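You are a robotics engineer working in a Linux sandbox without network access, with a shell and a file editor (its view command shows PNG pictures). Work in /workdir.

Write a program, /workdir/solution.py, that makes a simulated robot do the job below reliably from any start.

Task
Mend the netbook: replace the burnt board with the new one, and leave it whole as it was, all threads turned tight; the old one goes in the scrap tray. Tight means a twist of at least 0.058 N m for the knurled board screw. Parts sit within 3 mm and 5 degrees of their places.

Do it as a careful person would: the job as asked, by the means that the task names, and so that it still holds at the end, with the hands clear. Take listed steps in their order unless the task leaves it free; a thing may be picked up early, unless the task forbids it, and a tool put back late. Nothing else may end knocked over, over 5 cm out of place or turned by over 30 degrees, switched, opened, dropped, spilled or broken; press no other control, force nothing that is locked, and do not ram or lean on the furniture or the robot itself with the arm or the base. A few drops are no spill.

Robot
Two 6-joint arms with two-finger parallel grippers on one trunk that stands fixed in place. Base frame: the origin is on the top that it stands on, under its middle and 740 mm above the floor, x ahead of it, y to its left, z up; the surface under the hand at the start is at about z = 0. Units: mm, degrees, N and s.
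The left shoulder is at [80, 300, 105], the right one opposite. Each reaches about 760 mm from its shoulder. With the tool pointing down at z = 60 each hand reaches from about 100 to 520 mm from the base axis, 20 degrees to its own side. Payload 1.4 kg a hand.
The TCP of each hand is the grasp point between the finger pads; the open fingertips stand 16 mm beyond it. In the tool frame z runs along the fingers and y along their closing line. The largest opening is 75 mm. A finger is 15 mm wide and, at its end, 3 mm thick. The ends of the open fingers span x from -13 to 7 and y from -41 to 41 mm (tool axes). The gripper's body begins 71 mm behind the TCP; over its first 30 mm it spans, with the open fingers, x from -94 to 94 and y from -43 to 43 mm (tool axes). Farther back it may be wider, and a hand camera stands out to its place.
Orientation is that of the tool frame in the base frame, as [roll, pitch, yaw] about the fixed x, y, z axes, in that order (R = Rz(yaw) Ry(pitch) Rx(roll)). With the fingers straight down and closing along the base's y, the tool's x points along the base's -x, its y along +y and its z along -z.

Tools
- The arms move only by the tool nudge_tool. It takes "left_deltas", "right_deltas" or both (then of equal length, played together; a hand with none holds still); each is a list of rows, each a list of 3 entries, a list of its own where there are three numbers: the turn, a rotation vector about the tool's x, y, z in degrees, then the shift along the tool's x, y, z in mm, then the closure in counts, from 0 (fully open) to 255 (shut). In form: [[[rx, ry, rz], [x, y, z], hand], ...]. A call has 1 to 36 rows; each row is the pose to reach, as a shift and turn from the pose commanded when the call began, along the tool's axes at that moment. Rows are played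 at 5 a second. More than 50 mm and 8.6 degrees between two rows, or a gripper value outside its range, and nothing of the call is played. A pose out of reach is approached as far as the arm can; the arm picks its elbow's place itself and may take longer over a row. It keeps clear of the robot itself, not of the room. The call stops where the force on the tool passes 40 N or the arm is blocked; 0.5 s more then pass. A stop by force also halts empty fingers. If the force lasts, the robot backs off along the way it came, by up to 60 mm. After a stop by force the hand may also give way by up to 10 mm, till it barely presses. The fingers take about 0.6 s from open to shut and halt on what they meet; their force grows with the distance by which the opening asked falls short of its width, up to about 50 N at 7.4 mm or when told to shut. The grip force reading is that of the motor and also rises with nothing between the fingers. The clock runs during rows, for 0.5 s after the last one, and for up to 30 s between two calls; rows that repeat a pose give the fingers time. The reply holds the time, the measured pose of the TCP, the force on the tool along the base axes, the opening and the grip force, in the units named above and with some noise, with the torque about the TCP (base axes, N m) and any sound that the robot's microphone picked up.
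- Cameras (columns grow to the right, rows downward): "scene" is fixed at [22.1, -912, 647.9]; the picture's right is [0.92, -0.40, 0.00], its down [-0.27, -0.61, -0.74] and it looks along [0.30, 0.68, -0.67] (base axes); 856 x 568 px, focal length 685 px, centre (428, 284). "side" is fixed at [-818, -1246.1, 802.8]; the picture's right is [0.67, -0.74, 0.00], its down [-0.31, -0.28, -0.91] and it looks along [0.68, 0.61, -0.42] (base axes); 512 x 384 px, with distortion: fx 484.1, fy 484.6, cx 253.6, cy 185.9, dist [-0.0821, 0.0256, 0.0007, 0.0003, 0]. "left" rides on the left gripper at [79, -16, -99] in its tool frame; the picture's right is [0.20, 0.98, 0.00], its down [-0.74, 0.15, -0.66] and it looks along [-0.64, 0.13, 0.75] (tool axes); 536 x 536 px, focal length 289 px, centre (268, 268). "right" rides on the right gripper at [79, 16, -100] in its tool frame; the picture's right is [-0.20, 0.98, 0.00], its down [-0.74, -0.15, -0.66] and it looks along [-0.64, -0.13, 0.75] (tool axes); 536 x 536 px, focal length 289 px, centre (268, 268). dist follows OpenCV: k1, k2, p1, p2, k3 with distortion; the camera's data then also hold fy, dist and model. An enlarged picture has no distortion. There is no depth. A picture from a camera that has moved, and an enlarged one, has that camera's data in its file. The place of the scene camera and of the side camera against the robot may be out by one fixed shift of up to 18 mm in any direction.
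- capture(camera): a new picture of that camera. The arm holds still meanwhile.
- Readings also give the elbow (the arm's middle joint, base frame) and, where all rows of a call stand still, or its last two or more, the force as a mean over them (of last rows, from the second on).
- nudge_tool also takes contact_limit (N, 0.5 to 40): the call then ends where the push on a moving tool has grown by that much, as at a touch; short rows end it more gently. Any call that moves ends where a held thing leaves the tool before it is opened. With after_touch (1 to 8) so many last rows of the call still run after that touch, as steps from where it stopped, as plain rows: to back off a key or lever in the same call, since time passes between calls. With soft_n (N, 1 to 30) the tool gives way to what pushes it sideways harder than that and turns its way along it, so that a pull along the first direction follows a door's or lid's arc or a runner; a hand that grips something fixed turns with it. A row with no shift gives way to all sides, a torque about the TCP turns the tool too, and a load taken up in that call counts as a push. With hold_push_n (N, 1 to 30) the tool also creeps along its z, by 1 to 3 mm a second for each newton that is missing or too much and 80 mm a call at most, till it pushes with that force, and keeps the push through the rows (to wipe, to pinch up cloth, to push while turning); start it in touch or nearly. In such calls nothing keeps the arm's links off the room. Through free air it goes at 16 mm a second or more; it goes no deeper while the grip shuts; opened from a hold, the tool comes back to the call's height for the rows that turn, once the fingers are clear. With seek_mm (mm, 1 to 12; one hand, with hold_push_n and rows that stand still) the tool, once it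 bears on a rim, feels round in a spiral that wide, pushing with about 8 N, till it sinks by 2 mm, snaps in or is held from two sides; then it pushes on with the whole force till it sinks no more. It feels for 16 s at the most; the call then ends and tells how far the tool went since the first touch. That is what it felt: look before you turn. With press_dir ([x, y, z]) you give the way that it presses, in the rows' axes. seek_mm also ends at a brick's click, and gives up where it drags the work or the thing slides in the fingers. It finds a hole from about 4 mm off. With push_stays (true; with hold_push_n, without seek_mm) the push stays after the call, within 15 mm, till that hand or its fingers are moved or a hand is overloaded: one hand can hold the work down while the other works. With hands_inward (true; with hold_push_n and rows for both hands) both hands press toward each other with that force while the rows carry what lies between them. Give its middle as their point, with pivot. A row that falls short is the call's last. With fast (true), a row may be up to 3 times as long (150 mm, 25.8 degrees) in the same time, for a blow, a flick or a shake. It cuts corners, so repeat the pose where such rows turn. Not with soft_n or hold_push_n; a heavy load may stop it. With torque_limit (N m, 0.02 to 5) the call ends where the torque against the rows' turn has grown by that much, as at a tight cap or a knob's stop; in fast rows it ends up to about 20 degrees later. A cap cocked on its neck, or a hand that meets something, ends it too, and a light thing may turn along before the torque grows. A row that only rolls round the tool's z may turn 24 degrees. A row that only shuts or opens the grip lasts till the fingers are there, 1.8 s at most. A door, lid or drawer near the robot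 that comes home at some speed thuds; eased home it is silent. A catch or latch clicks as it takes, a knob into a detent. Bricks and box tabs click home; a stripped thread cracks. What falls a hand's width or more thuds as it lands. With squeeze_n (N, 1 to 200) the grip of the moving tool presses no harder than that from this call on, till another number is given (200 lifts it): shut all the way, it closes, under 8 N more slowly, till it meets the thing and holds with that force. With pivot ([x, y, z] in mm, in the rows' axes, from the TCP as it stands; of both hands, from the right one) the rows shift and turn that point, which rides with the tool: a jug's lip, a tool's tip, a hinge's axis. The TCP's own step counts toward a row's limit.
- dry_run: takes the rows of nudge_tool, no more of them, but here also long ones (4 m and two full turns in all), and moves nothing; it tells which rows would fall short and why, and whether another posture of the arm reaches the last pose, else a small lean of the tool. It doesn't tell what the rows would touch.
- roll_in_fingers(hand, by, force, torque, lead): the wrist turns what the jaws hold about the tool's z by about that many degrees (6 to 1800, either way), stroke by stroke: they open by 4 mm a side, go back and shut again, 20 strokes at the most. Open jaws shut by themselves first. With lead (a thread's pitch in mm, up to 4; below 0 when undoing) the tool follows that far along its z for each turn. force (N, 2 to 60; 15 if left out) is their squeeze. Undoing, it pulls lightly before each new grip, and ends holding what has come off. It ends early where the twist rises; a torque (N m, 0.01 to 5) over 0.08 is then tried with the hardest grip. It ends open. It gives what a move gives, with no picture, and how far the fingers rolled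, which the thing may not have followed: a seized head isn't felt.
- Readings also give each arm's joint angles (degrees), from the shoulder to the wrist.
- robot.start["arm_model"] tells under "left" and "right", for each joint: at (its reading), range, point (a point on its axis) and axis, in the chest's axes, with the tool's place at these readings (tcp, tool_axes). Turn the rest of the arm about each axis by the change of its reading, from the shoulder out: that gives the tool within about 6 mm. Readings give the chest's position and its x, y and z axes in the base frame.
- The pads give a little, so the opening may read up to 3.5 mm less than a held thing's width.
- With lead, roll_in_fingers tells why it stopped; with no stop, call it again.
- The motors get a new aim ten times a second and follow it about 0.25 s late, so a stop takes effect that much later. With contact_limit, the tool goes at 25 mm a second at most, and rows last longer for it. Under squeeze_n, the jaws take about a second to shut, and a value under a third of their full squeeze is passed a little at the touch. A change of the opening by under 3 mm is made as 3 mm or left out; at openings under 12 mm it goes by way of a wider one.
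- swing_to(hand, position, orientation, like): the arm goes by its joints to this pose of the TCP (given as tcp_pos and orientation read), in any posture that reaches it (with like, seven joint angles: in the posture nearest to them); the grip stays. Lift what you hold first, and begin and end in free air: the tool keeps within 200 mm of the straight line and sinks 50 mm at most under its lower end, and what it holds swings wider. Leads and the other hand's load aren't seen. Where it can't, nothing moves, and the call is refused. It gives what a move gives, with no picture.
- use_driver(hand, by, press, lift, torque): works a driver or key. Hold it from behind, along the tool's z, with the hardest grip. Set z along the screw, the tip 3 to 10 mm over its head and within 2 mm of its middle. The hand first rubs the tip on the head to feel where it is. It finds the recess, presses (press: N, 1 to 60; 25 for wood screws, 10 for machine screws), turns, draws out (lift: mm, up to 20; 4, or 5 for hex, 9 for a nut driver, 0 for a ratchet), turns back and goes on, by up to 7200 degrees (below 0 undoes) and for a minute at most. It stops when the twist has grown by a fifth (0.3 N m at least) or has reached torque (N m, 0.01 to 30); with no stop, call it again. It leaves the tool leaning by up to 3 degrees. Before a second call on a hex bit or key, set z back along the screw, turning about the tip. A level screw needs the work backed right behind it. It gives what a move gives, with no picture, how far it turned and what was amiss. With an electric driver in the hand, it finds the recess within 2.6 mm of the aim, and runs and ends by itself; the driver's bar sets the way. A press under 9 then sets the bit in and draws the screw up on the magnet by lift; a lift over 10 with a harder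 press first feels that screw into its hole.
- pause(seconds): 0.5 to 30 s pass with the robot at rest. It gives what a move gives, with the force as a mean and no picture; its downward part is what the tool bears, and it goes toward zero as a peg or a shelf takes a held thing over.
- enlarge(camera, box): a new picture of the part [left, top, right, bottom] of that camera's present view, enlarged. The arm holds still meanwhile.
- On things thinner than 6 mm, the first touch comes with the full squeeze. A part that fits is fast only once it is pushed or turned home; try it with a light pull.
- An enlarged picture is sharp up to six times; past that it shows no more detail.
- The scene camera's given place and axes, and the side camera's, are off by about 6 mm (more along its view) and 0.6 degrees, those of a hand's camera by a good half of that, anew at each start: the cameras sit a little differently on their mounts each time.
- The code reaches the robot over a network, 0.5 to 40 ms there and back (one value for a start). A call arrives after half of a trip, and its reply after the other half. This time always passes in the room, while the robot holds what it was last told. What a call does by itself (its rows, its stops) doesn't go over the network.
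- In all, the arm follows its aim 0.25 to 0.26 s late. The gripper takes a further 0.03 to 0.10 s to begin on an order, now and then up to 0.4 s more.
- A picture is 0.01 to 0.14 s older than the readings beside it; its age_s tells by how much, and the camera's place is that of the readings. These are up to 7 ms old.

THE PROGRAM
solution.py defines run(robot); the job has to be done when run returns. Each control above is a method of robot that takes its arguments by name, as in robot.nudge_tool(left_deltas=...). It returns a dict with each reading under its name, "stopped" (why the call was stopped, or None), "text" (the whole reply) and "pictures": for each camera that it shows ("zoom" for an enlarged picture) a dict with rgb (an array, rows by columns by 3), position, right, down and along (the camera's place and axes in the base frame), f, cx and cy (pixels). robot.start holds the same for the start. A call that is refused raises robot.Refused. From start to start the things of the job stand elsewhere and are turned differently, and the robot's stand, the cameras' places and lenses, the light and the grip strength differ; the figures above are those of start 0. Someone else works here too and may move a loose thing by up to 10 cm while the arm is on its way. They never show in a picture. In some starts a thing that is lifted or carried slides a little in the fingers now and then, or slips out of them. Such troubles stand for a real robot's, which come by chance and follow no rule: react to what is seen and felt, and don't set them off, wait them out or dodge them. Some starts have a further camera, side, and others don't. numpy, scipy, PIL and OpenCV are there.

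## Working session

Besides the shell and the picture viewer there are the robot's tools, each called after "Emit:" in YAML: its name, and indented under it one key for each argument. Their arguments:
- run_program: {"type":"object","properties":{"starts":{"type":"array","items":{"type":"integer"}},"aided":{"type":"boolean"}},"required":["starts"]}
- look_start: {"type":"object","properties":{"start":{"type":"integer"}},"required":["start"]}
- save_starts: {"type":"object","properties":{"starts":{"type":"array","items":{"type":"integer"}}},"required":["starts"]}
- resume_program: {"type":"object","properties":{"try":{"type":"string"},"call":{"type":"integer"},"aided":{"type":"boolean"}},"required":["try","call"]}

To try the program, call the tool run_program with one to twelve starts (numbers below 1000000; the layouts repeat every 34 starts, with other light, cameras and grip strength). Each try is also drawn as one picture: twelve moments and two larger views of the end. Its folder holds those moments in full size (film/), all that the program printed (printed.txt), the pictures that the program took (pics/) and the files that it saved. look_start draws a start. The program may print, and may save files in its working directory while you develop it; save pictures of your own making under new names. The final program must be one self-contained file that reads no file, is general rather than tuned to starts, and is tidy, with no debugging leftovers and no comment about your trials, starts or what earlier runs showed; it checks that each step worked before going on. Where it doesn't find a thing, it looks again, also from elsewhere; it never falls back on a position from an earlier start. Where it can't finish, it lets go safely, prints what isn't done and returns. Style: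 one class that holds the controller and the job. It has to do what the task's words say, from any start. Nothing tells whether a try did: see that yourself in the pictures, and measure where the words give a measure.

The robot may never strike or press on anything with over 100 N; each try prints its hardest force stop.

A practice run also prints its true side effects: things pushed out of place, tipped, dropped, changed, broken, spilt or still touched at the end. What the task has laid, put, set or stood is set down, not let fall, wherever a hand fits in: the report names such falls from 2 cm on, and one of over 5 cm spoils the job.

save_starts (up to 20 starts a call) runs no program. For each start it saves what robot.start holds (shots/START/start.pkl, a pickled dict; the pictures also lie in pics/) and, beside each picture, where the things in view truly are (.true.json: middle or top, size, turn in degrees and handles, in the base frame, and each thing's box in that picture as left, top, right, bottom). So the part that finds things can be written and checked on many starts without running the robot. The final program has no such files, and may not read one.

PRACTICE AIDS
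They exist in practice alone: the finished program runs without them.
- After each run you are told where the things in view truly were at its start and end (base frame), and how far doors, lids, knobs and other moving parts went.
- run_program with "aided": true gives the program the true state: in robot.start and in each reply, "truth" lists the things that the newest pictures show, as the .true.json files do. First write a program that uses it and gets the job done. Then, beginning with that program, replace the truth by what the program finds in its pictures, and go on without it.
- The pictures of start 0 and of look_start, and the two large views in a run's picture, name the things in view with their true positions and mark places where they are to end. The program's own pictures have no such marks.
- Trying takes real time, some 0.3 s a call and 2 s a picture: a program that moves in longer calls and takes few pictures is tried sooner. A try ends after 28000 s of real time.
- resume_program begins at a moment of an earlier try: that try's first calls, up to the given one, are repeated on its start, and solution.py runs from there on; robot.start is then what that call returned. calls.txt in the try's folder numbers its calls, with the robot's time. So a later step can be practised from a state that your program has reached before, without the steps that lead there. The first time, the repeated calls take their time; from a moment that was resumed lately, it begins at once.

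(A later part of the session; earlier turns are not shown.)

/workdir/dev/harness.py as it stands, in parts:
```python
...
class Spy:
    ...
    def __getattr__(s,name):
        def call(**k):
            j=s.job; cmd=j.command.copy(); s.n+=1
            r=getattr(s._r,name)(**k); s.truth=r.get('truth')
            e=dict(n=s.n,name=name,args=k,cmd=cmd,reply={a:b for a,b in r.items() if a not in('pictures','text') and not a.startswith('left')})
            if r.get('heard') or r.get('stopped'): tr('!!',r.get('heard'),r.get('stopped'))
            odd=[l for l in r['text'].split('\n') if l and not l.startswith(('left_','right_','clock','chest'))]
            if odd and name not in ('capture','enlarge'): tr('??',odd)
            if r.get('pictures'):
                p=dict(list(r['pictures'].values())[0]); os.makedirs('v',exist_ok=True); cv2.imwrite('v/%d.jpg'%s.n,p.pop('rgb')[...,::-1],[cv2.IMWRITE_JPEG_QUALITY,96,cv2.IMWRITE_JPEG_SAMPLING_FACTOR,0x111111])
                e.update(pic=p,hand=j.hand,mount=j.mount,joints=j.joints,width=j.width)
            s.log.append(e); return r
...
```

```bash
cd /workdir; sed -i "s/not l.startswith(('left_','right_','clock','chest'))/not l.startswith(('left_','right_','clock','chest','right joints allow','heard'))/" dev/harness.py; grep -v "joints allow" runs/015_start0/trace.txt | awk '$1>=70' | head -150 | cut -c1-170
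```

```text
70    refit cooler 299/0.89 [-0.45 -0.46  0.18 -1.38  1.91 -0.  ] at [-327.72 -269.06    8.47    2.72 -136.7 ]
70 ## checkpoint after taking the cooler off t 87.8
70 ==== clearing the screw rack
71    travel [ 70.99 291.77 110.07  10.    44.88] miss [-6.42 -8.58  1.55] lag [-0.08 -0.65  0.8   1.93  0.06 -0.3 ] F [3.1, 3.1, 0.5]
73    spot new board True 402/0.93 72/0.16 77/0.17 44/0.10 402/0.93 [ 75.33 299.13  14.26   1.06 -12.63]
74    spot screw rack False 44/0.25 50/0.41 55/0.45 50/0.41 0/0.00 
75    travel [-33.52 273.88 110.     0.    54.11] miss [2.32 1.17 0.3 ] lag [-0.12  0.24 -0.56  0.31 -0.02 -0.25] F [3.1, 4.7, 1.4]
76    spot screw rack True 146/0.83 83/0.47 75/0.43 70/0.40 152/0.86 [-42.96 262.55   0.05   2.59   0.31]
76 ## checkpoint after clearing the screw rack t 99.5
76 ==== undoing screw 1
77    travel [  5.06  99.3   53.5    0.   -84.84] miss [ 2.5   0.22 -0.72] lag [-0.19  0.07  0.09 -0.39 -0.17  0.06] F [0.5, 0.4, 1.5]
79    take_bearings 415/0.59 [-0.    0.01  1.11  0.09  0.26  0.15] at [  3.24  98.55  54.3    0.58 -84.55]
81    take_bearings 389/0.59 [ 0.44 -1.1   0.31 -0.   -0.05 -0.14] at [  4.18  98.19  49.72   0.26 -84.98]
81    line_up calls 3 [ 0.89  1.12 -0.22  0.16 -0.21  0.15]
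82    see_head 56/1.00 56/1.00 [-0.19 -0.    0.37  0.33  0.01 -0.15] at [  4.81 100.    28.67   0.33  -0.15] grip 
84    take_bearings 321/0.59 [-0.04  0.04 -0.12 -0.05 -0.07  0.02] at [  3.5   98.67  34.41   0.25 -84.96]
86    take_bearings 301/0.57 [-0.42  0.57 -0.17 -0.16  0.02  0.12] at [  4.35  99.    32.78   0.46 -84.95]
88    take_bearings 294/0.57 [-0.29  0.54 -0.46  0.    0.04  0.09] at [  4.85  99.2   32.82   0.04 -84.58]
88    line_up calls 5 [ 0.21  0.1   0.68  0.03 -0.04 -0.26]
89    see_head 56/1.00 56/1.00 [-0.2   0.04 -0.15  0.27 -0.09  0.15] at [  4.61 100.03  28.53   0.6    0.01] grip 
90    roll [  3.62 101.31  33.17   0.41 139.35] 8.0 49.9 F [4.2, 3.4, 0.9] Mz -0.07 t 115.2
91    roll [  3.16 100.22  32.95   0.63 -84.77] 19.2 0.0 F [4.5, 1.5, -0.2] Mz 0.07 t 118.1
92    take_bearings 300/0.58 [ 0.34 -0.71  0.1   0.06  0.13  0.13] at [  3.5   99.51  33.05   0.74 -84.63]
94    take_bearings 307/0.58 [ 0.46 -0.37  0.23  0.06 -0.09 -0.25] at [  4.58  99.23  33.69   0.07 -85.19]
94    line_up calls 3 [ 0.48  0.07 -0.19 -0.05  0.06  0.35]
95    see_head 56/1.00 21/0.38 [-0.39  0.05  0.03  0.4   0.19 -1.64] at [   4.61  100.05   28.87    0.45 -136.63] grip 
96    roll [  4.56  99.71  33.43   0.48 139.35] 8.0 50.2 F [-1.4, 0.9, 0.4] Mz -0.07 t 122.9
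97    roll [  2.66  99.22  33.27   0.96 -84.58] 18.9 0.1 F [5.1, 1.1, 0.4] Mz 0.09 t 125.8
98    take_bearings 284/0.56 [-0.78  1.06 -0.3   0.03  0.06  0.22] at [  1.88 100.28  32.97   1.02 -84.36]
100    take_bearings 297/0.57 [-0.14  0.4   0.2  -0.02 -0.04  0.02] at [  5.14  99.57  33.27   0.13 -84.94]
100    line_up calls 3 [-0.08 -0.26  0.31  0.02  0.13  0.11]
101    see_head 56/1.00 56/1.00 [-0.41  0.06 -0.02  0.23 -0.13  1.36] at [  4.59 100.06  29.17   0.27  89.73] grip 
102    roll [  3.62 101.17  33.35   0.53 139.68] 8.0 50.3 F [3.0, 2.4, 0.6] Mz -0.08 t 130.6
103    roll [  4.62  98.68  33.46   0.53 -84.53] 18.9 0.0 F [4.8, 1.5, -0.2] Mz 0.04 t 133.6
104    take_bearings 318/0.61 [ 0.4  -0.55 -0.24  0.   -0.01 -0.07] at [  5.02  98.13  33.23   0.52 -84.6 ]
104    line_up calls 1 [ 0.04  1.17  0.66  0.23 -0.46 -0.24]
105    see_head 56/1.00 18/0.32 [-0.35  0.06 -0.05  0.53  0.08 -1.85] at [  4.65 100.06  29.43   0.54 -47.12] grip 
106    roll [  3.07 100.98  33.     0.72 139.69] 8.0 49.8 F [4.1, 4.0, -0.2] Mz -0.03 t 137.6
107    roll [  3.92  97.81  32.91   0.43 -84.6 ] 18.9 0.0 F [4.4, 2.0, -0.2] Mz 0.06 t 140.9
108    take_bearings 310/0.59 [-0.15 -0.19  0.06 -0.01  0.08  0.05] at [  3.77  97.62  32.97   0.5  -84.55]
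110    take_bearings 308/0.58 [ 0.67 -0.83  0.02 -0.08 -0.14 -0.3 ] at [  5.98  98.58  34.95   0.01 -85.17]
110    line_up calls 3 [-0.91  0.72 -0.81  0.01 -0.01  0.33]
111    see_head 56/1.00 56/1.00 [-0.38  0.06  0.05  0.31 -0.07  1.29] at [  4.62 100.06  29.8    0.32 179.17] grip 
112    roll [  3.75 100.59  34.59   0.34 139.57] 8.0 50.1 F [1.3, 1.8, 3.8] Mz -0.04 t 145.7
113    roll [  4.26  98.35  33.78   0.43 -84.76] 18.9 0.0 F [-0.8, 0.7, -0.9] Mz 0.08 t 148.7
114    take_bearings 301/0.59 [-0.66  0.65 -0.03  0.01  0.01  0.51] at [  3.6   99.    33.75   0.44 -84.25]
114    line_up calls 1 [ 1.46  0.3   0.76  0.12 -0.42 -0.59]
115    see_head 56/1.00 56/1.00 [-0.5   0.06  0.09  0.43  0.15 -0.81] at [  4.5  100.06  30.2    0.45  43.37] grip 
116    roll [  4.09 100.72  34.23   0.52 139.46] 8.0 49.7 F [2.1, 2.8, -0.8] Mz -0.08 t 152.6
117    roll [  4.39  98.63  33.88   0.56 -84.44] 18.9 0.1 F [4.1, 2.2, 1.4] Mz 0.05 t 155.6
118    take_bearings 306/0.59 [ 0.14  0.81  0.29  0.08 -0.01 -0.16] at [  4.53  99.43  34.16   0.52 -84.6 ]
118    line_up calls 1 [ 0.53 -0.13  0.76  0.15 -0.5  -0.24]
119    see_head 56/1.00 56/1.00 [-0.23  0.04 -0.12  0.23 -0.13  0.12] at [  4.77 100.04  30.4    0.26 -91.51] grip 
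120    roll [  3.88 101.41  34.27   0.59 139.71] 8.0 50.1 F [4.4, 3.7, 0.3] Mz -0.04 t 159.6
121    roll [  4.33  98.74  34.95   0.46 -84.59] 18.9 0.0 F [5.4, 1.1, -0.1] Mz 0.08 t 162.5
122    take_bearings 319/0.60 [ 0.08 -0.88 -0.16 -0.03  0.13 -0.14] at [  4.41  97.86  34.79   0.59 -84.73]
124    take_bearings 319/0.59 [ 0.02 -0.09  0.31 -0.09 -0.09 -0.07] at [  5.15  98.98  35.42   0.07 -85.23]
124    line_up calls 3 [-0.09  0.33 -0.31 -0.05  0.05  0.39]
125    see_head 56/1.00 17/0.30 [-0.48  0.06  0.22  0.46  0.07 -2.1 ] at [  4.52 100.06  30.94   0.47 131.38] grip 
126    roll [  4.15 100.6   35.68   0.31 139.72] 8.0 50.1 F [-2.3, -0.8, 0.1] Mz -0.1 t 167.4
127    roll [  3.74  98.18  34.84   0.27 -84.52] 18.9 0.0 F [5.5, 0.7, -0.5] Mz 0.07 t 170.3
128    take_bearings 314/0.60 [ 0.02 -0.01 -0.35  0.02  0.08  0.04] at [  3.76  98.17  34.5    0.35 -84.49]
130    take_bearings 319/0.59 [ 0.29 -0.8  -0.07  0.16 -0.12 -0.2 ] at [  5.68  99.02  36.31   0.16 -85.19]
130    line_up calls 3 [-0.62  0.28 -0.66 -0.13  0.1   0.35]
131    see_head 56/1.00 20/0.36 [-0.85  0.16 -0.29  0.46 -0.09  2.17] at [  4.15 100.16  30.96   0.46  -1.45] grip 
132    roll [  3.86 100.12  36.47   0.2  139.47] 8.0 49.9 F [1.7, 3.1, 3.3] Mz -0.1 t 175.3
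133    roll [  4.86  98.31  35.32   0.53 -84.57] 18.9 0.1 F [4.6, 2.1, -0.3] Mz 0.09 t 178.0
134    take_bearings 311/0.59 [-0.27  0.87  0.13 -0.09  0.01  0.21] at [  4.59  99.18  35.45   0.58 -84.35]
134    line_up calls 1 [ 0.48  0.12  0.22  0.27 -0.51 -0.48]
135    see_head 56/1.00 16/0.29 [-0.4   0.05  0.1   0.47  0.12 -1.9 ] at [   4.6   100.05   31.37    0.49 -138.35] grip 
136    roll [  3.38 100.87  35.49   0.17 139.98] 8.0 50.6 F [3.6, 3.9, 0.2] Mz -0.02 t 182.0
137    roll [  3.68  98.39  34.6    0.4  -84.45] 18.9 0.0 F [4.9, 1.4, 0.3] Mz 0.07 t 184.9
138    take_bearings 311/0.59 [-0.05  0.05 -0.05  0.08  0.09 -0.02] at [  3.63  98.44  34.55   0.44 -84.48]
140    take_bearings 324/0.60 [ 0.3  -0.29 -0.02 -0.08 -0.1  -0.11] at [  4.66  99.06  36.01   0.05 -84.91]
140    line_up calls 3 [ 0.41  0.24 -0.31 -0.05 -0.02  0.07]
141    see_head 56/1.00 56/1.00 [-0.52  0.03  0.62  0.15 -0.09  0.69] at [  4.48 100.03  31.92   0.18  87.34] grip 
142    hold screw 1 8.0 50.3
143    take_bearings 279/0.63 [ 0.1  -0.2   0.3   0.    0.06 -0.02] at [  5.06  99.15  36.29   0.08 -85.13]
144    see_head 56/1.00 56/1.00 [ 0.4  -0.1   0.03  0.23 -0.11 -0.22] at [ 4.88 99.93 31.96  0.43 87.12] grip [ 0.79 -0.11  4.34]
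150    see_head 56/1.00 56/1.00 [-0.01 -0.    0.    0.23 -0.11 -0.08] at [  5.22 100.9   41.15   0.68  87.03] grip [ 0.79 -0.12  4.34]
151    lift_screw True
152    travel [-42.45 233.23  46.04   0.69  51.34] miss [ 1.68  0.94 -1.26] lag [ 0.04  0.39 -0.32  0.07  0.17 -0.68] F [0.6, 1.4, 2.1]
153    take_bearings 133/1.00 [-0.76 -0.94 -1.42 -1.43  0.02  0.09] at [-44.9  231.34  45.88   1.23  50.67]
154    see_head 56/1.00 56/1.00 [ 0.01 -0.01  0.   -0.05  0.12 -0.4 ] at [ -45.26  230.56   41.56    1.39 -137.57] grip [ 0.79 -0.14  4.33]
156    take_bearings 120/0.99 [-1.03  0.6   0.18 -0.18  0.11  0.19] at [-43.21 233.01  35.97   0.86  51.25]
158    take_bearings 118/0.99 [-0.01  0.1  -0.1  -0.09 -0.13  0.06] at [-43.39 232.62  34.2    0.75  51.4 ]
160    take_bearings 124/0.99 [-0.05  0.2   0.11  0.17 -0.07 -0.02] at [-42.18 233.56  35.76   0.95  51.38]
160    line_up calls 5 [-0.3  -0.33 -0.22 -0.19  0.06 -0.05]
168    press (3, 10.0) calls 8 [-0.34  0.12 -8.36] F [-1.2, -2.0, 5.5] over 3.6 
169    take_bearings 119/1.00 [ 0.58 -0.55  0.72 -0.03 -0.09 -0.1 ] at [-41.95 233.13  28.12   0.85  51.28]
170    see_head 56/1.00 56/1.00 [ 0.    0.01  0.   -0.02  0.1  -0.42] at [ -42.27  232.45   23.79    0.07 -137.37] grip [ 0.78 -0.13  4.33]
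174    take_bearings 141/0.93 [ 0.07  0.24 -1.24 -0.16  0.03 -0.04] at [-42.21 232.95  55.57   0.74  51.25]
175    see_head 56/1.00 56/1.00 [ 0.33 -0.31  0.87 -0.09  0.36 42.32] at [-42.47 232.24  24.57   0.37  42.32] grip 
175 ## checkpoint after undoing screw 1 t 208.0
175 ==== undoing screw 2
176    travel [ 72.    99.3   53.5    0.   -90.21] miss [ 0.45 -0.26 -1.61] lag [-0.09 -0.05  0.47 -0.46 -0.07  0.27] F [0.4, -0.1, 1.7]
178    take_bearings 247/0.68 [-0.14 -1.09 -1.38 -0.6   0.25 -0.04] at [ 71.7   98.47  53.03   0.81 -89.93]
178    line_up calls 1 [ 0.3   0.83 -3.53  0.69 -0.43 -0.29]
179    see_head 56/1.00 56/1.00 [ 0.12 -0.   -0.28  0.63 -0.2  -0.26] at [ 72.12 100.    28.02   0.66  -0.26] grip 
181    take_bearings 223/0.72 [ 0.18 -0.46  0.25 -0.01  0.03 -0.03] at [ 71.89  98.48  34.6    0.44 -90.08]
183    take_bearings 218/0.72 [-0.11 -0.08 -0.22  0.15  0.2  -0.06] at [ 71.97  98.82  32.69   0.16 -90.16]
183    line_up calls 3 [ 0.03  0.48  0.81 -0.04 -0.15 -0.05]
184    see_head 56/1.00 56/1.00 [ 0.04 -0.02  0.08  0.38 -0.1  -0.01] at [72.16 99.98 28.1   1.06 -0.26] grip 
185    roll [ 71.34  99.96  33.74   0.45 134.32] 8.0 50.1 F [5.4, 2.8, 3.4] Mz -0.08 t 221.1
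186    roll [ 70.57  99.16  32.6    0.48 -89.94] 19.2 0.1 F [3.9, 0.5, -1.0] Mz 0.08 t 224.0
187    take_bearings 217/0.72 [ 0.33 -0.7  -0.32 -0.1  -0.07  0.06] at [ 70.9   98.46  32.28   0.47 -89.89]
187    line_up calls 1 [ 1.1   0.84  1.22  0.26 -0.39 -0.33]
188    see_head 56/1.00 56/1.00 [ 0.01  0.   -0.08  0.56 -0.   -1.07] at [  72.01  100.     28.33    0.56 -136.34] grip 
189    roll [ 71.5   99.69  32.9    0.45 134.37] 8.0 50.0 F [5.7, 2.2, 0.5] Mz -0.06 t 228.0
190    roll [ 70.91  98.78  32.86   0.4  -89.8 ] 19.2 0.0 F [6.1, 1.9, -0.8] Mz 0.04 t 230.9
191    take_bearings 216/0.72 [-0.32  0.01 -0.42  0.23  0.18 -0.15] at [ 70.59  98.79  32.44   0.6  -89.95]
191    line_up calls 1 [ 1.41  0.51  1.06 -0.19 -0.58 -0.26]
192    see_head 56/1.00 56/1.00 [ 0.2  -0.05  0.04  0.55 -0.2  -0.09] at [72.2  99.95 28.68  0.59 88.57] grip 
193    roll [ 70.93  99.67  32.27   0.51 134.14] 8.0 50.2 F [4.9, 1.8, 0.5] Mz -0.06 t 234.9
194    roll [ 70.61  98.71  32.83   0.5  -90.02] 19.2 0.1 F [4.7, 2.0, 0.4] Mz 0.05 t 238.1
195    take_bearings 223/0.74 [ 0.21 -0.22  0.05 -0.14 -0.05  0.11] at [ 70.81  98.49  32.87   0.57 -89.92]
195    line_up calls 1 [ 1.18  0.81  0.63  0.48 -0.32 -0.3 ]
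196    see_head 56/1.00 56/1.00 [ 0.04 -0.01 -0.04  0.67 -0.07 -1.82] at [ 72.04  99.99  28.95   0.67 -48.25] grip 
197    roll [ 71.33  99.89  33.24   0.51 134.03] 8.0 49.7 F [2.1, 1.1, 1.2] Mz -0.06 t 242.1
198    roll [ 71.02  99.49  32.41   0.28 -89.84] 19.2 0.0 F [4.7, 0.8, -0.7] Mz 0.06 t 245.0
199    take_bearings 218/0.72 [ 0.38 -0.76  0.22  0.13 -0.02 -0.2 ] at [ 71.41  98.73  32.64   0.2  -90.04]
199    line_up calls 1 [ 0.59  0.57  1.03  0.04 -0.2  -0.17]
200    see_head 56/1.00 56/1.00 [ 0.14 -0.03  0.05  0.55 -0.15 -0.08] at [ 72.14  99.97  29.31   0.57 176.67] grip 
201    roll [ 71.54  98.97  32.96   0.75 133.85] 8.0 49.8 F [3.2, 0.8, 0.1] Mz -0.06 t 249.1
202    roll [ 69.91  98.51  33.14   0.52 -89.93] 19.2 0.1 F [6.1, 1.9, 0.0] Mz 0.09 t 252.2
203    take_bearings 204/0.68 [-0.26  1.19 -0.04  0.11  0.07  0.03] at [ 69.64  99.7   33.1    0.57 -89.9 ]
205    take_bearings 210/0.70 [-0.51  0.51 -0.04  0.11  0.1   0.1 ] at [ 71.75 100.14  33.67   0.18 -90.11]
205    line_up calls 3 [ 0.25 -0.84  0.35 -0.17 -0.06 -0.1 ]
206    see_head 56/1.00 56/1.00 [ 0.27 -0.06 -0.    0.76 -0.05 -1.56] at [72.27 99.94 29.62  0.76 40.12] grip 
207    roll [ 71.75  99.29  33.98   0.44 134.09] 8.0 49.4 F [4.6, 2.9, 1.8] Mz -0.07 t 256.9
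208    roll [ 70.82  99.52  33.22   0.48 -89.89] 19.2 0.1 F [5.3, 1.1, 0.3] Mz 0.05 t 259.8
209    take_bearings 220/0.72 [ 0.34 -1.02  0.14 -0.41 -0.24  0.06] at [ 71.17  98.5   33.36   0.57 -89.83]
209    line_up calls 1 [ 0.83  0.8   0.98  0.53 -0.23 -0.38]
210    see_head 56/1.00 56/1.00 [ 0.1  -0.02 -0.06  0.46 -0.23  0.73] at [ 72.1   99.98  29.88   0.51 -94.15] grip 
211    roll [ 71.24  99.31  33.73   0.42 134.2 ] 8.0 50.3 F [4.9, 2.3, 1.6] Mz -0.06 t 263.8
212    roll [ 71.29 100.02  34.49   0.22 -89.96] 19.2 0.0 F [5.4, 0.0, -0.2] Mz 0.07 t 266.8
213    take_bearings 221/0.72 [ 0.19 -0.49 -0.14 -0.1  -0.04 -0.17] at [ 71.49  99.52  34.34   0.23 -90.13]
213    line_up calls 1 [ 0.51 -0.22  0.25  0.14 -0.18 -0.08]
214    see_head 56/1.00 56/1.00 [ 0.04 -0.   -0.08  0.65 -0.1  -2.09] at [ 72.04 100.    30.11   0.66 128.76] grip 
215    roll [ 71.76  98.86  35.04   0.57 134.25] 8.0 49.9 F [5.1, 2.1, 0.8] Mz -0.07 t 270.7
216    roll [ 70.95  98.75  32.92   0.41 -89.83] 19.2 0.1 F [5.6, 1.5, -0.2] Mz 0.05 t 273.7
217    take_bearings 213/0.71 [-0.19  0.65  0.04  0.31  0.25  0.01] at [ 70.76  99.4   32.96   0.68 -89.82]
217    line_up calls 1 [ 1.24 -0.1   1.86 -0.2  -0.65 -0.4 ]
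218    see_head 56/1.00 56/1.00 [ 0.24 -0.06  0.11  0.55 -0.17  1.64] at [72.24 99.94 30.54  0.58 -4.6 ] grip 
219    roll [ 71.82  99.05  33.81   0.44 134.07] 8.0 50.2 F [6.4, 1.8, 0.3] Mz -0.05 t 277.7
220    roll [ 70.66  99.05  33.68   0.68 -89.99] 19.2 0.0 F [6.3, 1.4, -0.4] Mz 0.06 t 280.4
221    take_bearings 213/0.70 [ 0.33 -0.37  0.09 -0.22 -0.28  0.05] at [ 71.    98.69  33.77   0.58 -89.95]
221    line_up calls 1 [ 1.    0.61  1.47  0.45 -0.36 -0.27]
222    see_head 56/1.00 56/1.00 [ 0.09 -0.01 -0.11  0.59 -0.05 -2.59] at [  72.09   99.99   30.73    0.6  -142.19] grip 
223    roll [ 71.81  99.09  34.57   0.65 134.12] 8.0 50.0 F [3.7, 2.0, -0.8] Mz -0.07 t 284.4
```

```bash
cd /workdir; grep -v "joints allow" runs/015_start0/trace.txt | awk '$1>=226 && $1<=350' | cut -c1-160 | head -75
```

```text
227    take_bearings 223/0.74 [-0.73  0.87  0.    0.09  0.12  0.13] at [ 71.42 100.13  34.6    0.27 -90.26]
227    line_up calls 3 [ 0.58 -0.83  0.84 -0.1  -0.25  0.05]
228    see_head 56/1.00 56/1.00 [ 0.02  0.02 -0.35  0.47 -0.27  1.77] at [ 72.02 100.02  30.7    0.54  84.58] grip 
229    hold screw 2 8.0 50.0
230    take_bearings 182/0.68 [ 0.12 -0.24 -0.1   0.37  0.33 -0.2 ] at [ 72.24 100.1   34.39   0.6  -90.37]
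231    see_head 56/1.00 56/1.00 [ 0.39  0.03 -0.09  0.54 -0.16 -0.05] at [ 72.41 100.05  30.61   1.09  84.52] grip [-0.09  0.18  3.78]
237    see_head 56/1.00 56/1.00 [-0.   -0.    0.    0.33 -0.18  0.01] at [72.84 99.98 40.48  1.51 84.52] grip [-0.09  0.18  3.78]
238    lift_screw True
239    travel [-42.94 262.36  45.48   1.09  54.29] miss [ 1.34  0.18 -1.2 ] lag [-0.05  0.02  0.29 -0.43  0.17 -0.39] F [1.1, 1.9, 1.7]
240    take_bearings 134/0.92 [-0.93 -0.57 -1.63 -1.58 -0.    0.21] at [-45.21 261.61  45.05   1.68  54.2 ]
241    see_head 56/1.00 56/1.00 [ 0.01 -0.    0.   -0.1   0.28 -0.23] at [ -45.24  261.69   41.27    1.87 -131.13] grip [-0.1   0.17  3.78]
243    take_bearings 125/0.91 [-1.08  0.36 -0.8  -0.46 -0.04  0.03] at [-44.17 262.04  33.72   1.51  54.11]
245    take_bearings 124/0.92 [ 0.18 -0.04  0.24  0.11 -0.06 -0.02] at [-43.36 261.95  34.99   1.27  54.28]
247    take_bearings 124/0.91 [ 0.17 -0.21  0.56 -0.02 -0.02 -0.02] at [-43.1  262.42  34.9    1.36  54.26]
247    line_up calls 5 [ 0.13 -0.07  0.08  0.03 -0.02  0.04]
252    press (3, 10.0) calls 5 [-0.63  0.04 -5.83] F [3.3, 4.2, 5.1] over 1.7 
253    take_bearings 124/0.91 [ 0.23 -0.2   0.09  0.04  0.19 -0.02] at [-43.51 262.26  29.16   1.07  54.24]
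254    see_head 56/1.00 56/1.00 [ 0.   -0.01 -0.   -0.05  0.17 -0.12] at [ -43.52  262.45   25.38    0.54 -131.18] grip [-0.09  0.16  3.78]
255    see_head 56/1.00 56/1.00 [ 0.01  0.    0.   -0.05  0.18  0.11] at [ -43.52  262.46   25.39    0.72 -131.07] grip [-0.09  0.16  3.78]
257    take_bearings 125/0.92 [ 0.72 -0.5  -0.95 -0.   -0.14 -0.22] at [-43.71 261.85  31.79   1.25  54.22]
259    take_bearings 123/0.90 [-0.22 -0.32 -0.25 -0.01  0.04  0.06] at [-43.1  261.78  35.69   1.79  54.27]
261    take_bearings 129/0.92 [ 0.35 -0.04  1.21  0.05  0.05  0.06] at [-42.92 262.31  36.08   1.97  54.42]
261    line_up calls 5 [-0.08  0.04 -1.1  -0.2   0.18 -0.13]
263    press (3, 10.0) calls 2 [-0.19 -0.21 -1.09] F [3.8, 3.9, 6.1] over 1.8 
264    take_bearings 126/0.92 [ 0.12  0.23  0.01 -0.01  0.09 -0.04] at [-42.99 262.32  35.     1.94  54.38]
265    see_head 56/1.00 56/1.00 [-0.   -0.   -0.    0.02  0.11 -0.07] at [ -42.95  262.52   31.21    0.17 -131.  ] grip [-0.09  0.16  3.78]
266    see_head 56/1.00 56/1.00 [ 0.    0.    0.   -0.02  0.12  0.12] at [ -42.94  262.52   31.22    0.15 -130.88] grip [-0.09  0.15  3.78]
268    take_bearings 124/0.93 [-0.01 -0.12  0.01 -0.07 -0.1  -0.05] at [-43.09 262.39  35.02   2.09  54.43]
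270    take_bearings 128/0.92 [ 0.24  0.16 -0.05  0.1  -0.02 -0.03] at [-42.85 263.15  35.64   2.2   54.49]
270    line_up calls 3 [ 0.3  -0.14 -0.66 -0.18  0.2  -0.2 ]
272    press (3, 10.0) calls 2 [-0.    0.39 -0.88] F [3.3, 2.8, 7.0] over 2.3 
273    take_bearings 128/0.92 [-0.03 -0.16  0.22 -0.05 -0.02  0.02] at [-42.89 263.38  34.97   2.13  54.51]
274    see_head 56/1.00 56/1.00 [-0.   -0.   -0.    0.06  0.08 -0.07] at [ -42.82  263.57   31.19    0.14 -130.82] grip [-0.09  0.15  3.78]
275    see_head 56/1.00 56/1.00 [0.   0.   0.   0.01 0.04 0.02] at [ -42.82  263.57   31.2     0.13 -130.8 ] grip [-0.09  0.15  3.78]
277    take_bearings 129/0.93 [ 0.17 -0.   -0.54 -0.09  0.17  0.02] at [-42.99 263.27  35.04   2.32  54.51]
279    take_bearings 127/0.91 [-0.11  0.81  0.07  0.12 -0.01  0.04] at [-43.01 263.19  35.05   2.28  54.45]
281    take_bearings 126/0.92 [-0.58  0.23 -0.04 -0.03 -0.17  0.01] at [-45.03 260.42  34.8    1.98  54.38]
283    take_bearings 123/0.92 [-1.06 -0.32  0.33 -0.03 -0.08  0.14] at [-43.79 262.04  34.85   2.21  54.4 ]
283    line_up calls 7 [ 0.3  -0.32  0.13  0.06  0.14 -0.11]
289    press (3, 10.0) calls 6 [-0.61 -0.56 -5.87] F [1.6, 2.6, 6.5] over 3.2 
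290    take_bearings 123/0.91 [ 0.19  0.2   0.16  0.06 -0.15 -0.02] at [-44.21 261.68  29.13   2.3   54.38]
291    see_head 56/1.00 56/1.00 [-0.   -0.01 -0.    0.03  0.01 -0.22] at [ -44.13  261.85   25.35    0.23 -131.15] grip [-0.09  0.15  3.78]
292    see_head 56/1.00 56/1.00 [-0.    0.01  0.    0.02  0.02  0.  ] at [ -44.14  261.85   25.35    0.21 -131.14] grip [-0.09  0.16  3.78]
294    take_bearings 123/0.92 [ 0.15 -0.39 -0.67  0.02 -0.    0.04] at [-43.66 262.73  34.6    1.87  54.44]
296    take_bearings 135/0.92 [-0.35  0.6   0.01 -0.02  0.1   0.18] at [-41.13 265.5   35.19   2.28  54.4 ]
298    take_bearings 136/0.93 [ 1.14 -0.17 -0.05  0.19 -0.11 -0.12] at [-41.43 265.18  34.97   2.51  54.37]
300    take_bearings 126/0.91 [-1.02  0.35  0.33 -0.06  0.06  0.01] at [-43.03 263.14  34.99   1.99  54.3 ]
302    take_bearings 130/0.93 [-0.18 -0.1   0.09 -0.21  0.13  0.05] at [-42.35 263.96  35.02   1.84  54.26]
302    line_up calls 9 [ 0.26 -0.29 -0.04  0.15 -0.25  0.04]
303    press (3, 10.0) calls 1 [ 0.1 -0.2 -0.2] F [2.6, 5.6, 5.3] over 1.8 
304    take_bearings 131/0.94 [-0.08  0.11  0.19  0.11  0.04 -0.02] at [-42.34 263.87  35.02   1.81  54.24]
305    see_head 56/1.00 56/1.00 [ 0.   -0.   -0.    0.01  0.03 -0.05] at [ -42.29  264.04   31.24    0.32 -131.35] grip [-0.09  0.15  3.78]
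306    see_head 56/1.00 56/1.00 [ 0.01  0.    0.01 -0.04  0.02  0.03] at [ -42.29  264.04   31.24    0.35 -131.32] grip [-0.09  0.15  3.78]
308    take_bearings 129/0.92 [ 0.48 -0.25 -0.24  0.01 -0.16 -0.03] at [-42.64 263.5   35.03   2.61  54.19]
310    take_bearings 123/0.91 [ 0.41  0.13  0.15  0.07  0.   -0.13] at [-44.82 260.48  35.44   1.92  54.18]
312    take_bearings 123/0.91 [ 0.11 -0.63  0.14 -0.08 -0.01 -0.12] at [-44.97 259.14  35.17   2.05  54.17]
314    take_bearings 124/0.92 [ 0.31 -0.3  -0.39 -0.15 -0.09 -0.08] at [-44.86 259.33  35.04   2.11  54.29]
316    take_bearings 124/0.92 [ 0.15 -0.59 -0.03 -0.12  0.11 -0.04] at [-44.82 259.33  35.13   2.03  54.25]
318    take_bearings 131/0.92 [ 0.26 -0.29  0.33  0.13 -0.04  0.1 ] at [-42.23 263.84  35.54   2.85  54.52]
320    take_bearings 129/0.91 [-0.24  1.89 -0.1   0.17 -0.    0.23] at [-43.29 264.15  35.14   2.16  54.57]
322    take_bearings 128/0.91 [-1.03  0.99  0.35  0.15  0.07  0.09] at [-43.92 263.45  35.08   2.78  54.44]
324    take_bearings 127/0.91 [ 0.04  0.41  0.14  0.15 -0.11  0.05] at [-43.88 263.46  35.05   2.52  54.2 ]
326    take_bearings 128/0.92 [ 0.35  0.15 -0.36  0.01 -0.04 -0.12] at [-43.82 263.51  34.99   2.24  54.09]
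327    line_up FAILED the hand does not come to rest at its aim ['124/0.92', '131/0.92', '129/0.91', '128/0.91', '127/0.91', '128/0.92']
328    travel [-43.04 262.37  45.48   2.16  54.29] miss [ 1.47  0.38 -1.13] lag [-0.14  0.26 -0.04 -0.2   0.09 -0.15] F [0.1, -0.1, 2.4]
329    take_bearings 130/0.92 [-0.77 -0.96 -1.72 -1.61 -0.03  0.13] at [-45.28 261.02  44.88   2.44  54.51]
330    see_head 56/1.00 56/1.00 [-0.01 -0.01 -0.01 -0.    0.03 -0.22] at [ -45.21  261.09   41.1     1.61 -131.3 ] grip [-0.09  0.15  3.78]
332    take_bearings 125/0.91 [-0.99  0.44 -0.55 -0.32 -0.04  0.06] at [-45.05 262.31  34.12   2.16  54.26]
334    take_bearings 125/0.92 [-0.47  0.48  0.34 -0.01 -0.09  0.18] at [-43.53 262.27  34.84   2.4   54.41]
336    take_bearings 125/0.91 [ 0.32 -0.1   0.47  0.01  0.02 -0.15] at [-42.75 262.29  35.18   2.25  54.17]
336    line_up calls 5 [-0.28  0.08 -0.2  -0.24  0.    0.12]
338    press (3, 10.0) calls 2 [-0.68  0.27 -0.6 ] F [-0.3, 1.7, 5.9] over 2.5 
339    take_bearings 125/0.91 [ 0.63 -0.32  0.39 -0.02 -0.02 -0.03] at [-42.8  262.25  34.98   2.27  54.15]
340    see_head 56/1.00 56/1.00 [-0.    0.    0.    0.05 -0.08 -0.1 ] at [ -42.73  262.44   31.2     0.29 -131.72] grip [-0.09  0.15  3.78]
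341    see_head 56/1.00 56/1.00 [ 0.01 -0.01  0.    0.02  0.03  0.08] at [ -42.72  262.43   31.2     0.29 -131.64] grip [-0.09  0.14  3.78]
```

```bash
cd /workdir; grep -v "joints allow" runs/015_start1/trace.txt | awk '$1>=14' | cut -c1-160 | head -110
```

```text
14    take_bearings 653/0.76 [ 0.69  1.29 -0.66 -0.71  0.01  0.1 ] at [ 0.02 64.46 99.23  0.5  89.66]
14 ## checkpoint after finding the netbook t 20.4
14 ==== looking round
15    travel [106.92 157.09 100.26  30.    30.  ] miss [0.74 0.96 2.13] lag [-0.11 -0.14 -0.16 -0.16  0.05  0.41] F [-4.1, -2.3, -2.0]
16    spot new board False 95/0.22 103/0.23 81/0.23 128/0.28 
16    spot screw rack False 54/0.31 67/0.39 70/0.40 28/0.30 
16    spot scrap tray False 53/0.79 34/0.59 48/0.30 53/0.80 
17    travel [ 19.4  256.93 110.07  10.    50.  ] miss [-2.35  0.12 -1.36] lag [ 0.17 -0.16  0.53 -0.29  0.16  0.34] F [-4.3, -6.4, -3.6]
18    spot new board True 383/0.86 102/0.23 169/0.38 75/0.17 [   5.77  325.27   12.57    1.8  -113.01]
18    spot screw rack True 116/0.75 78/0.60 72/0.41 67/0.38 [-40.18 264.86   1.04   0.76  -0.15]
18    spot scrap tray False 84/0.56 84/0.56 55/0.35 45/0.42 
19    travel [-115.46  200.9   110.      0.     65.  ] miss [-2.33 -1.8   0.48] lag [ 0.12 -0.24  0.28  0.27 -0.    0.32] F [1.9, 5.2, 1.3]
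20    spot scrap tray False 42/0.32 15/0.12 23/0.16 22/0.16 
21    travel [ -7.83  66.69 110.     0.    25.  ] miss [0.26 1.77 0.4 ] lag [ 0.19  0.14 -0.19  0.01 -0.12  0.01] F [5.0, 1.2, 2.0]
22    spot scrap tray False 40/0.43 42/0.54 42/0.54 6/0.04 
23    travel [  25.83 -334.07  110.07   10.    -50.  ] miss [-1.89  0.48 -1.9 ] lag [-0.25 -0.25  0.82 -0.41 -0.17 -0.06] F [-2.0, 1.2, -0.2]
24    spot scrap tray False 77/0.54 60/0.91 77/0.54 65/1.00 
25    travel [ -95.34 -259.9   110.      0.    -60.  ] miss [-0.67  1.39 -0.32] lag [-0.02 -0.21  0.46 -0.05 -0.09 -0.3 ] F [3.7, -4.6, 1.0]
26    spot scrap tray True 156/1.00 156/1.00 82/0.56 9/0.06 [ -44.43 -254.21    1.88    1.82   14.31]
27    travel [-270.49 -290.79  110.      0.   -100.  ] miss [-0.13 -0.52  0.07] lag [-0.11  0.31 -0.18  0.2  -0.1  -0.04] F [0.4, 1.5, -1.2]
28 ## checkpoint after looking round t 39.1
28 ==== taking the battery out
29    travel [-55.    8.3  62.1   0.  -90. ] miss [ 1.18 -0.84 -0.31] lag [-0.16  0.01  0.18 -0.31  0.16  0.21] F [2.8, 0.2, 0.8]
30    take_bearings 527/0.77 [-0.36 -0.41 -0.52  0.33 -0.4   0.17] at [-56.55   8.74  61.89   0.54 -89.46]
30    refit battery 192/0.84 [-0.09  0.03  0.17  0.19  0.13  0.06] at [-55.09  10.03  10.17   0.23   0.06]
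32    take_bearings 607/0.75 [ 0.33  0.03  0.16 -0.08 -0.06 -0.09] at [-56.09   8.67  46.13   0.41 -89.97]
32    refit battery 194/0.85 [-0.01  0.02 -0.02 -0.02  0.02 -0.01] at [-55.1   10.05  10.16   0.23   0.06]
32    line_up calls 1 [ 1.05 -0.38 -0.87 -0.16 -0.08  0.02]
34    take_bearings 501/0.73 [-0.44  0.49  0.08 -0.04 -0.01  0.09] at [-57.68   8.97  30.62   0.37 -90.08]
34    refit battery 181/0.81 [ 0.01  0.05 -0.01 -0.05 -0.03 -0.  ] at [-55.09  10.1   10.14   0.17   0.05]
36    take_bearings 494/0.73 [-0.17  0.02 -0.1   0.02 -0.03  0.  ] at [-57.55   8.98  30.39   0.67 -90.09]
36    refit battery 178/0.80 [ 0.01 -0.   -0.02 -0.09 -0.03  0.01] at [-55.09  10.1   10.12   0.09   0.06]
38    take_bearings 474/0.71 [ 0.27 -0.08 -0.04  0.01  0.06 -0.09] at [-57.38   9.11  30.12   1.19 -89.88]
38    refit battery 174/0.78 [ 0.01 -0.01 -0.02 -0.01 -0.06  0.01] at [-55.08  10.09  10.1    0.03   0.07]
40    take_bearings 487/0.72 [-0.38  0.61  0.06  0.1   0.05  0.14] at [-57.46   9.11  30.31   0.86 -89.84]
40    refit battery 176/0.79 [-0.01  0.03  0.03  0.07  0.08 -0.01] at [-55.09  10.12  10.14   0.14   0.06]
42    take_bearings 498/0.73 [ 0.08 -0.    0.15 -0.   -0.01 -0.01] at [-57.58   9.1   30.48   0.51 -89.84]
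42    refit battery 179/0.80 [ 0.01 -0.02 -0.03 -0.05 -0.04 -0.  ] at [-55.08  10.1   10.11   0.07   0.06]
44    take_bearings 495/0.72 [-0.06  0.14 -0.01  0.06 -0.08 -0.  ] at [-57.54   9.03  30.47   0.56 -89.95]
44    refit battery 178/0.80 [-0.01  0.02  0.02  0.01  0.06 -0.01] at [-55.1   10.12  10.13   0.13   0.05]
46    take_bearings 488/0.72 [ 0.02 -0.39  0.09  0.09  0.03 -0.12] at [-57.44   9.08  30.32   0.78 -89.98]
46    refit battery 174/0.78 [ 0.   -0.01 -0.01 -0.02 -0.02 -0.01] at [-55.1   10.11  10.12   0.1    0.04]
48    take_bearings 492/0.72 [ 0.15  0.01 -0.1  -0.11  0.04 -0.1 ] at [-57.49   9.09  30.34   0.71 -89.97]
48    refit battery 177/0.79 [ 0.   -0.01 -0.   -0.01 -0.01 -0.  ] at [-55.09  10.1   10.12   0.09   0.04]
50    take_bearings 490/0.72 [-0.2   0.72  0.02  0.02  0.    0.2 ] at [-57.48   9.09  30.35   0.72 -89.98]
50    refit battery 176/0.79 [ 0.    0.   -0.    0.   -0.02  0.  ] at [-55.09  10.11  10.11   0.07   0.04]
52    take_bearings 496/0.73 [ 0.04 -0.05 -0.02  0.04 -0.07  0.05] at [-57.54   9.04  30.44   0.58 -90.03]
52    refit battery 179/0.80 [ 0.   -0.    0.01 -0.02  0.01  0.01] at [-55.09  10.11  10.12   0.07   0.05]
53    line_up FAILED the hand does not come to rest at its aim ['492/0.72', '177/0.79', '490/0.72', '176/0.79', '496/0.73', '179/0.80']
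54    travel [-55.07   8.4   62.22   0.07 -89.95] miss [0.09 1.54 0.29] lag [-0.   -0.06  0.21 -0.21 -0.45 -0.19] F [0.5, 0.2, 1.9]
55    take_bearings 492/0.73 [-0.12 -0.32 -0.32  0.03 -0.35  0.02] at [-55.28   6.55  61.61   0.47 -90.18]
55    refit battery 194/0.85 [ 0.04 -0.01  0.02  0.13  0.31 -0.11] at [-55.05  10.1   10.14   0.4   -0.07]
57    take_bearings 578/0.73 [ 0.12  0.27  0.01 -0.01  0.06  0.07] at [-55.67   7.11  44.6    0.63 -90.12]
57    refit battery 187/0.82 [ 0.03 -0.05 -0.11 -0.11 -0.25  0.09] at [-55.02  10.05  10.02   0.13   0.02]
57    line_up calls 1 [ 0.69  1.23  0.53  0.28 -0.46  0.15]
59    take_bearings 495/0.72 [-0.01 -0.17 -0.34 -0.02 -0.07  0.05] at [-55.9    7.14  29.91   0.29 -90.07]
59    refit battery 176/0.78 [ 0.01 -0.   -0.03 -0.05 -0.07  0.02] at [-55.01  10.05   9.99   0.06   0.05]
61    take_bearings 492/0.71 [ 0.08 -0.67  0.14 -0.01 -0.01 -0.29] at [-55.84   8.01  29.55   0.34 -90.06]
61    refit battery 176/0.78 [-0.    0.01  0.01  0.05  0.04 -0.  ] at [-55.02  10.06  10.01   0.11   0.04]
63    take_bearings 486/0.70 [-0.06  0.26 -0.1  -0.04 -0.02  0.23] at [-55.1    8.44  29.08   0.21 -90.12]
63    refit battery 171/0.76 [ 0.02  0.01 -0.02 -0.04 -0.08  0.  ] at [-55.    10.07   9.99   0.02   0.05]
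63    line_up calls 5 [ 0.11 -0.07  1.01 -0.1  -0.17  0.17]
64    hold battery 47.9 31.3
65 !! pop None
66    refit battery 160/0.76 [ 0.03 -0.14 -0.09  0.03 -0.05  0.03] at [-54.88   8.96  21.55   0.19  -0.03]
66    take_bearings 386/0.78 [-0.04  0.67 -0.38  0.01 -0.01  0.05] at [-54.8    7.97  40.57   0.26 -90.27]
66    free_place [-246.27 -278.97    0.      0.    -80.  ] [42.12]
67    travel [-247.94 -279.36   61.4     0.38 -170.29] miss [ 2.07 -1.13  1.67] lag [ 0.18  0.02 -0.19  0.18 -0.51 -0.01] F [0.8, 1.7, -0.5]
68    refit battery 207/0.98 [-0.18 -0.03 -0.27  0.03  0.09 -0.11] at [-248.67 -277.83   40.05    0.55  -80.32]
72    press (3, 16) calls 3 [-0.3  -0.69 -4.7 ] F [-0.5, -1.3, 6.7] over 1.5 
76    refit battery 205/0.90 [-0.96  0.15  0.37 -0.33  0.47 -0.2 ] at [-249.13 -278.16    3.32    1.12  -80.12]
76 ## checkpoint after taking the battery out t 75.8
76 ==== taking the cooler off
77    travel [ 46.7 -62.   62.1   0.   -0. ] miss [ 1.44 -2.93  0.5 ] lag [-0.34  0.18 -0.26 -0.03  0.14 -0.72] F [-4.0, 0.5, 1.0]
78    take_bearings 486/0.88 [ 0.57  0.84  0.71  0.04  0.29 -0.01] at [ 45.84 -58.23  62.31   0.51  -0.38]
78    refit cooler 303/0.91 [ 0.01  0.08 -0.   -0.09 -0.24 -0.01] at [ 45.01 -61.92  12.     0.26  -0.01]
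80    take_bearings 713/0.89 [-0.18  0.27 -0.27 -0.01 -0.01  0.1 ] at [ 44.49 -59.28  43.33   0.15  -0.08]
80    refit cooler 303/0.92 [ 0.06 -0.   -0.06  0.04 -0.09  0.06] at [ 45.07 -61.92  11.93   0.33   0.06]
82    take_bearings 706/0.88 [ 0.08  0.18  0.18  0.04 -0.24  0.08] at [ 49.21 -62.41  45.42   0.76  -0.2 ]
82    refit cooler 302/0.91 [-0.03 -0.01  0.05 -0.02 -0.03 -0.02] at [ 45.04 -61.93  11.98   0.37   0.03]
84    take_bearings 706/0.89 [ 0.44 -0.75 -0.33  0.02 -0.02 -0.26] at [ 46.13 -62.46  44.55   0.29   0.24]
84    refit cooler 304/0.91 [ 0.   -0.01 -0.01  0.   -0.02 -0.01] at [ 45.04 -61.94  11.97   0.39   0.02]
84    line_up calls 5 [ 0.49  0.55  0.54 -0.13 -0.1  -0.21]
86    take_bearings 663/0.90 [-0.51 -0.75  0.66 -0.08  0.08 -0.07] at [ 46.29 -62.    31.2    0.06   0.36]
86    refit cooler 290/0.91 [-0.01 -0.    0.02 -0.02  0.01  0.01] at [ 45.03 -61.94  11.99   0.38   0.03]
86    line_up calls 1 [ 0.33  0.09 -1.1  -0.17 -0.36 -0.33]
87    hold cooler 51.3 30.4
88 !! pop None
89    refit cooler 258/0.89 [-0.03 -0.98  0.47  0.02 -0.05 -0.29] at [ 45.58 -62.75  24.65   0.45  -0.16]
89    take_bearings 355/0.90 [ 0.42  0.7  -0.37  0.07  0.    0.19] at [ 46.4  -62.    42.02   0.17   0.15]
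89    free_place [-295.64 -189.71    0.      0.    125.  ] [26.17]
91    travel [-295.93 -189.28   59.74    0.41  125.13] miss [-0.63  0.36 -0.02] lag [-0.38 -0.08  0.13 -0.05 -0.17  0.16] F [-1.8, -0.9, -0.3]
92    refit cooler 246/0.85 [-0.03  0.01 -0.08 -0.05 -0.11  0.  ] at [-295.05 -190.04   41.94    0.04  125.61]
96    press (3, 16) calls 3 [ 0.29  0.8  -3.5 ] F [1.8, 0.9, 10.6] over 2.3 
100    refit cooler 299/0.88 [ 0.63 -0.39 -0.07  0.42  1.05  0.17] at [-294.55 -188.97    3.72    1.06  125.19]
100 ## checkpoint after taking the cooler off t 106.8
100 ==== clearing the screw rack
102    travel [  0.81 317.46 110.07  10.    57.54] miss [-0.71 -1.43 -0.59] lag [ 0.03 -0.54  1.07 -0.57  0.22 -0.45] F [-4.2, -7.4, -3.4]
104    spot new board True 414/0.92 81/0.18 82/0.18 140/0.31 413/0.91 [   4.23  324.65   13.72    1.69 -112.78]
105    spot screw rack False 49/0.36 49/0.36 28/0.16 57/0.40 62/0.63 
106    travel [ -0.72 316.83 110.07  10.    57.67] miss [0.89 0.16 1.85] lag [-0.1  -0.5   0.46 -0.5   0.08 -0.39] F [4.6, 5.2, 2.1]
107    spot new board True 409/0.90 86/0.19 43/0.10 73/0.16 409/0.90 [   3.51  325.33   14.33    1.53 -112.6 ]
108    travel [  2.91 317.41  64.7    1.53 157.41] miss [-0.48  0.71  0.44] lag [-0.04 -0.19  0.2  -0.13 -0.14 -0.62] F [0.1, -0.6, 0.5]
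109    refit new board 370/0.84 [-0.34 -0.59 -0.47 -0.28  0.49  0.02] at [   3.18  324.75   13.86    2.08 -112.58]
111    refit new board 307/0.80 [ 0.67 -0.9  -0.31 -0.09  0.05 -0.2 ] at [   3.85  323.84   13.55    2.18 -112.78]
111    line_up calls 1 [ 0.71 -0.84  0.21 -0.02  0.22 -0.29]
113    refit new board 293/0.77 [ 1.32 -0.45 -0.31 -0.   -0.01 -0.08] at [   5.17  323.4    13.24    2.17 -112.86]
115    refit new board 286/0.75 [-0.03 -0.1   0.28  0.05  0.11 -0.01] at [   5.14  323.3    13.51    2.23 -112.87]
117    refit new board 282/0.75 [-0.09 -0.19  0.61  0.23  0.03 -0.02] at [   5.05  323.11   14.12    2.11 -112.89]
119    refit new board 282/0.76 [-0.51 -0.27  0.12 -0.17 -0.08 -0.11] at [   4.54  322.84   14.24    2.14 -113.  ]
```

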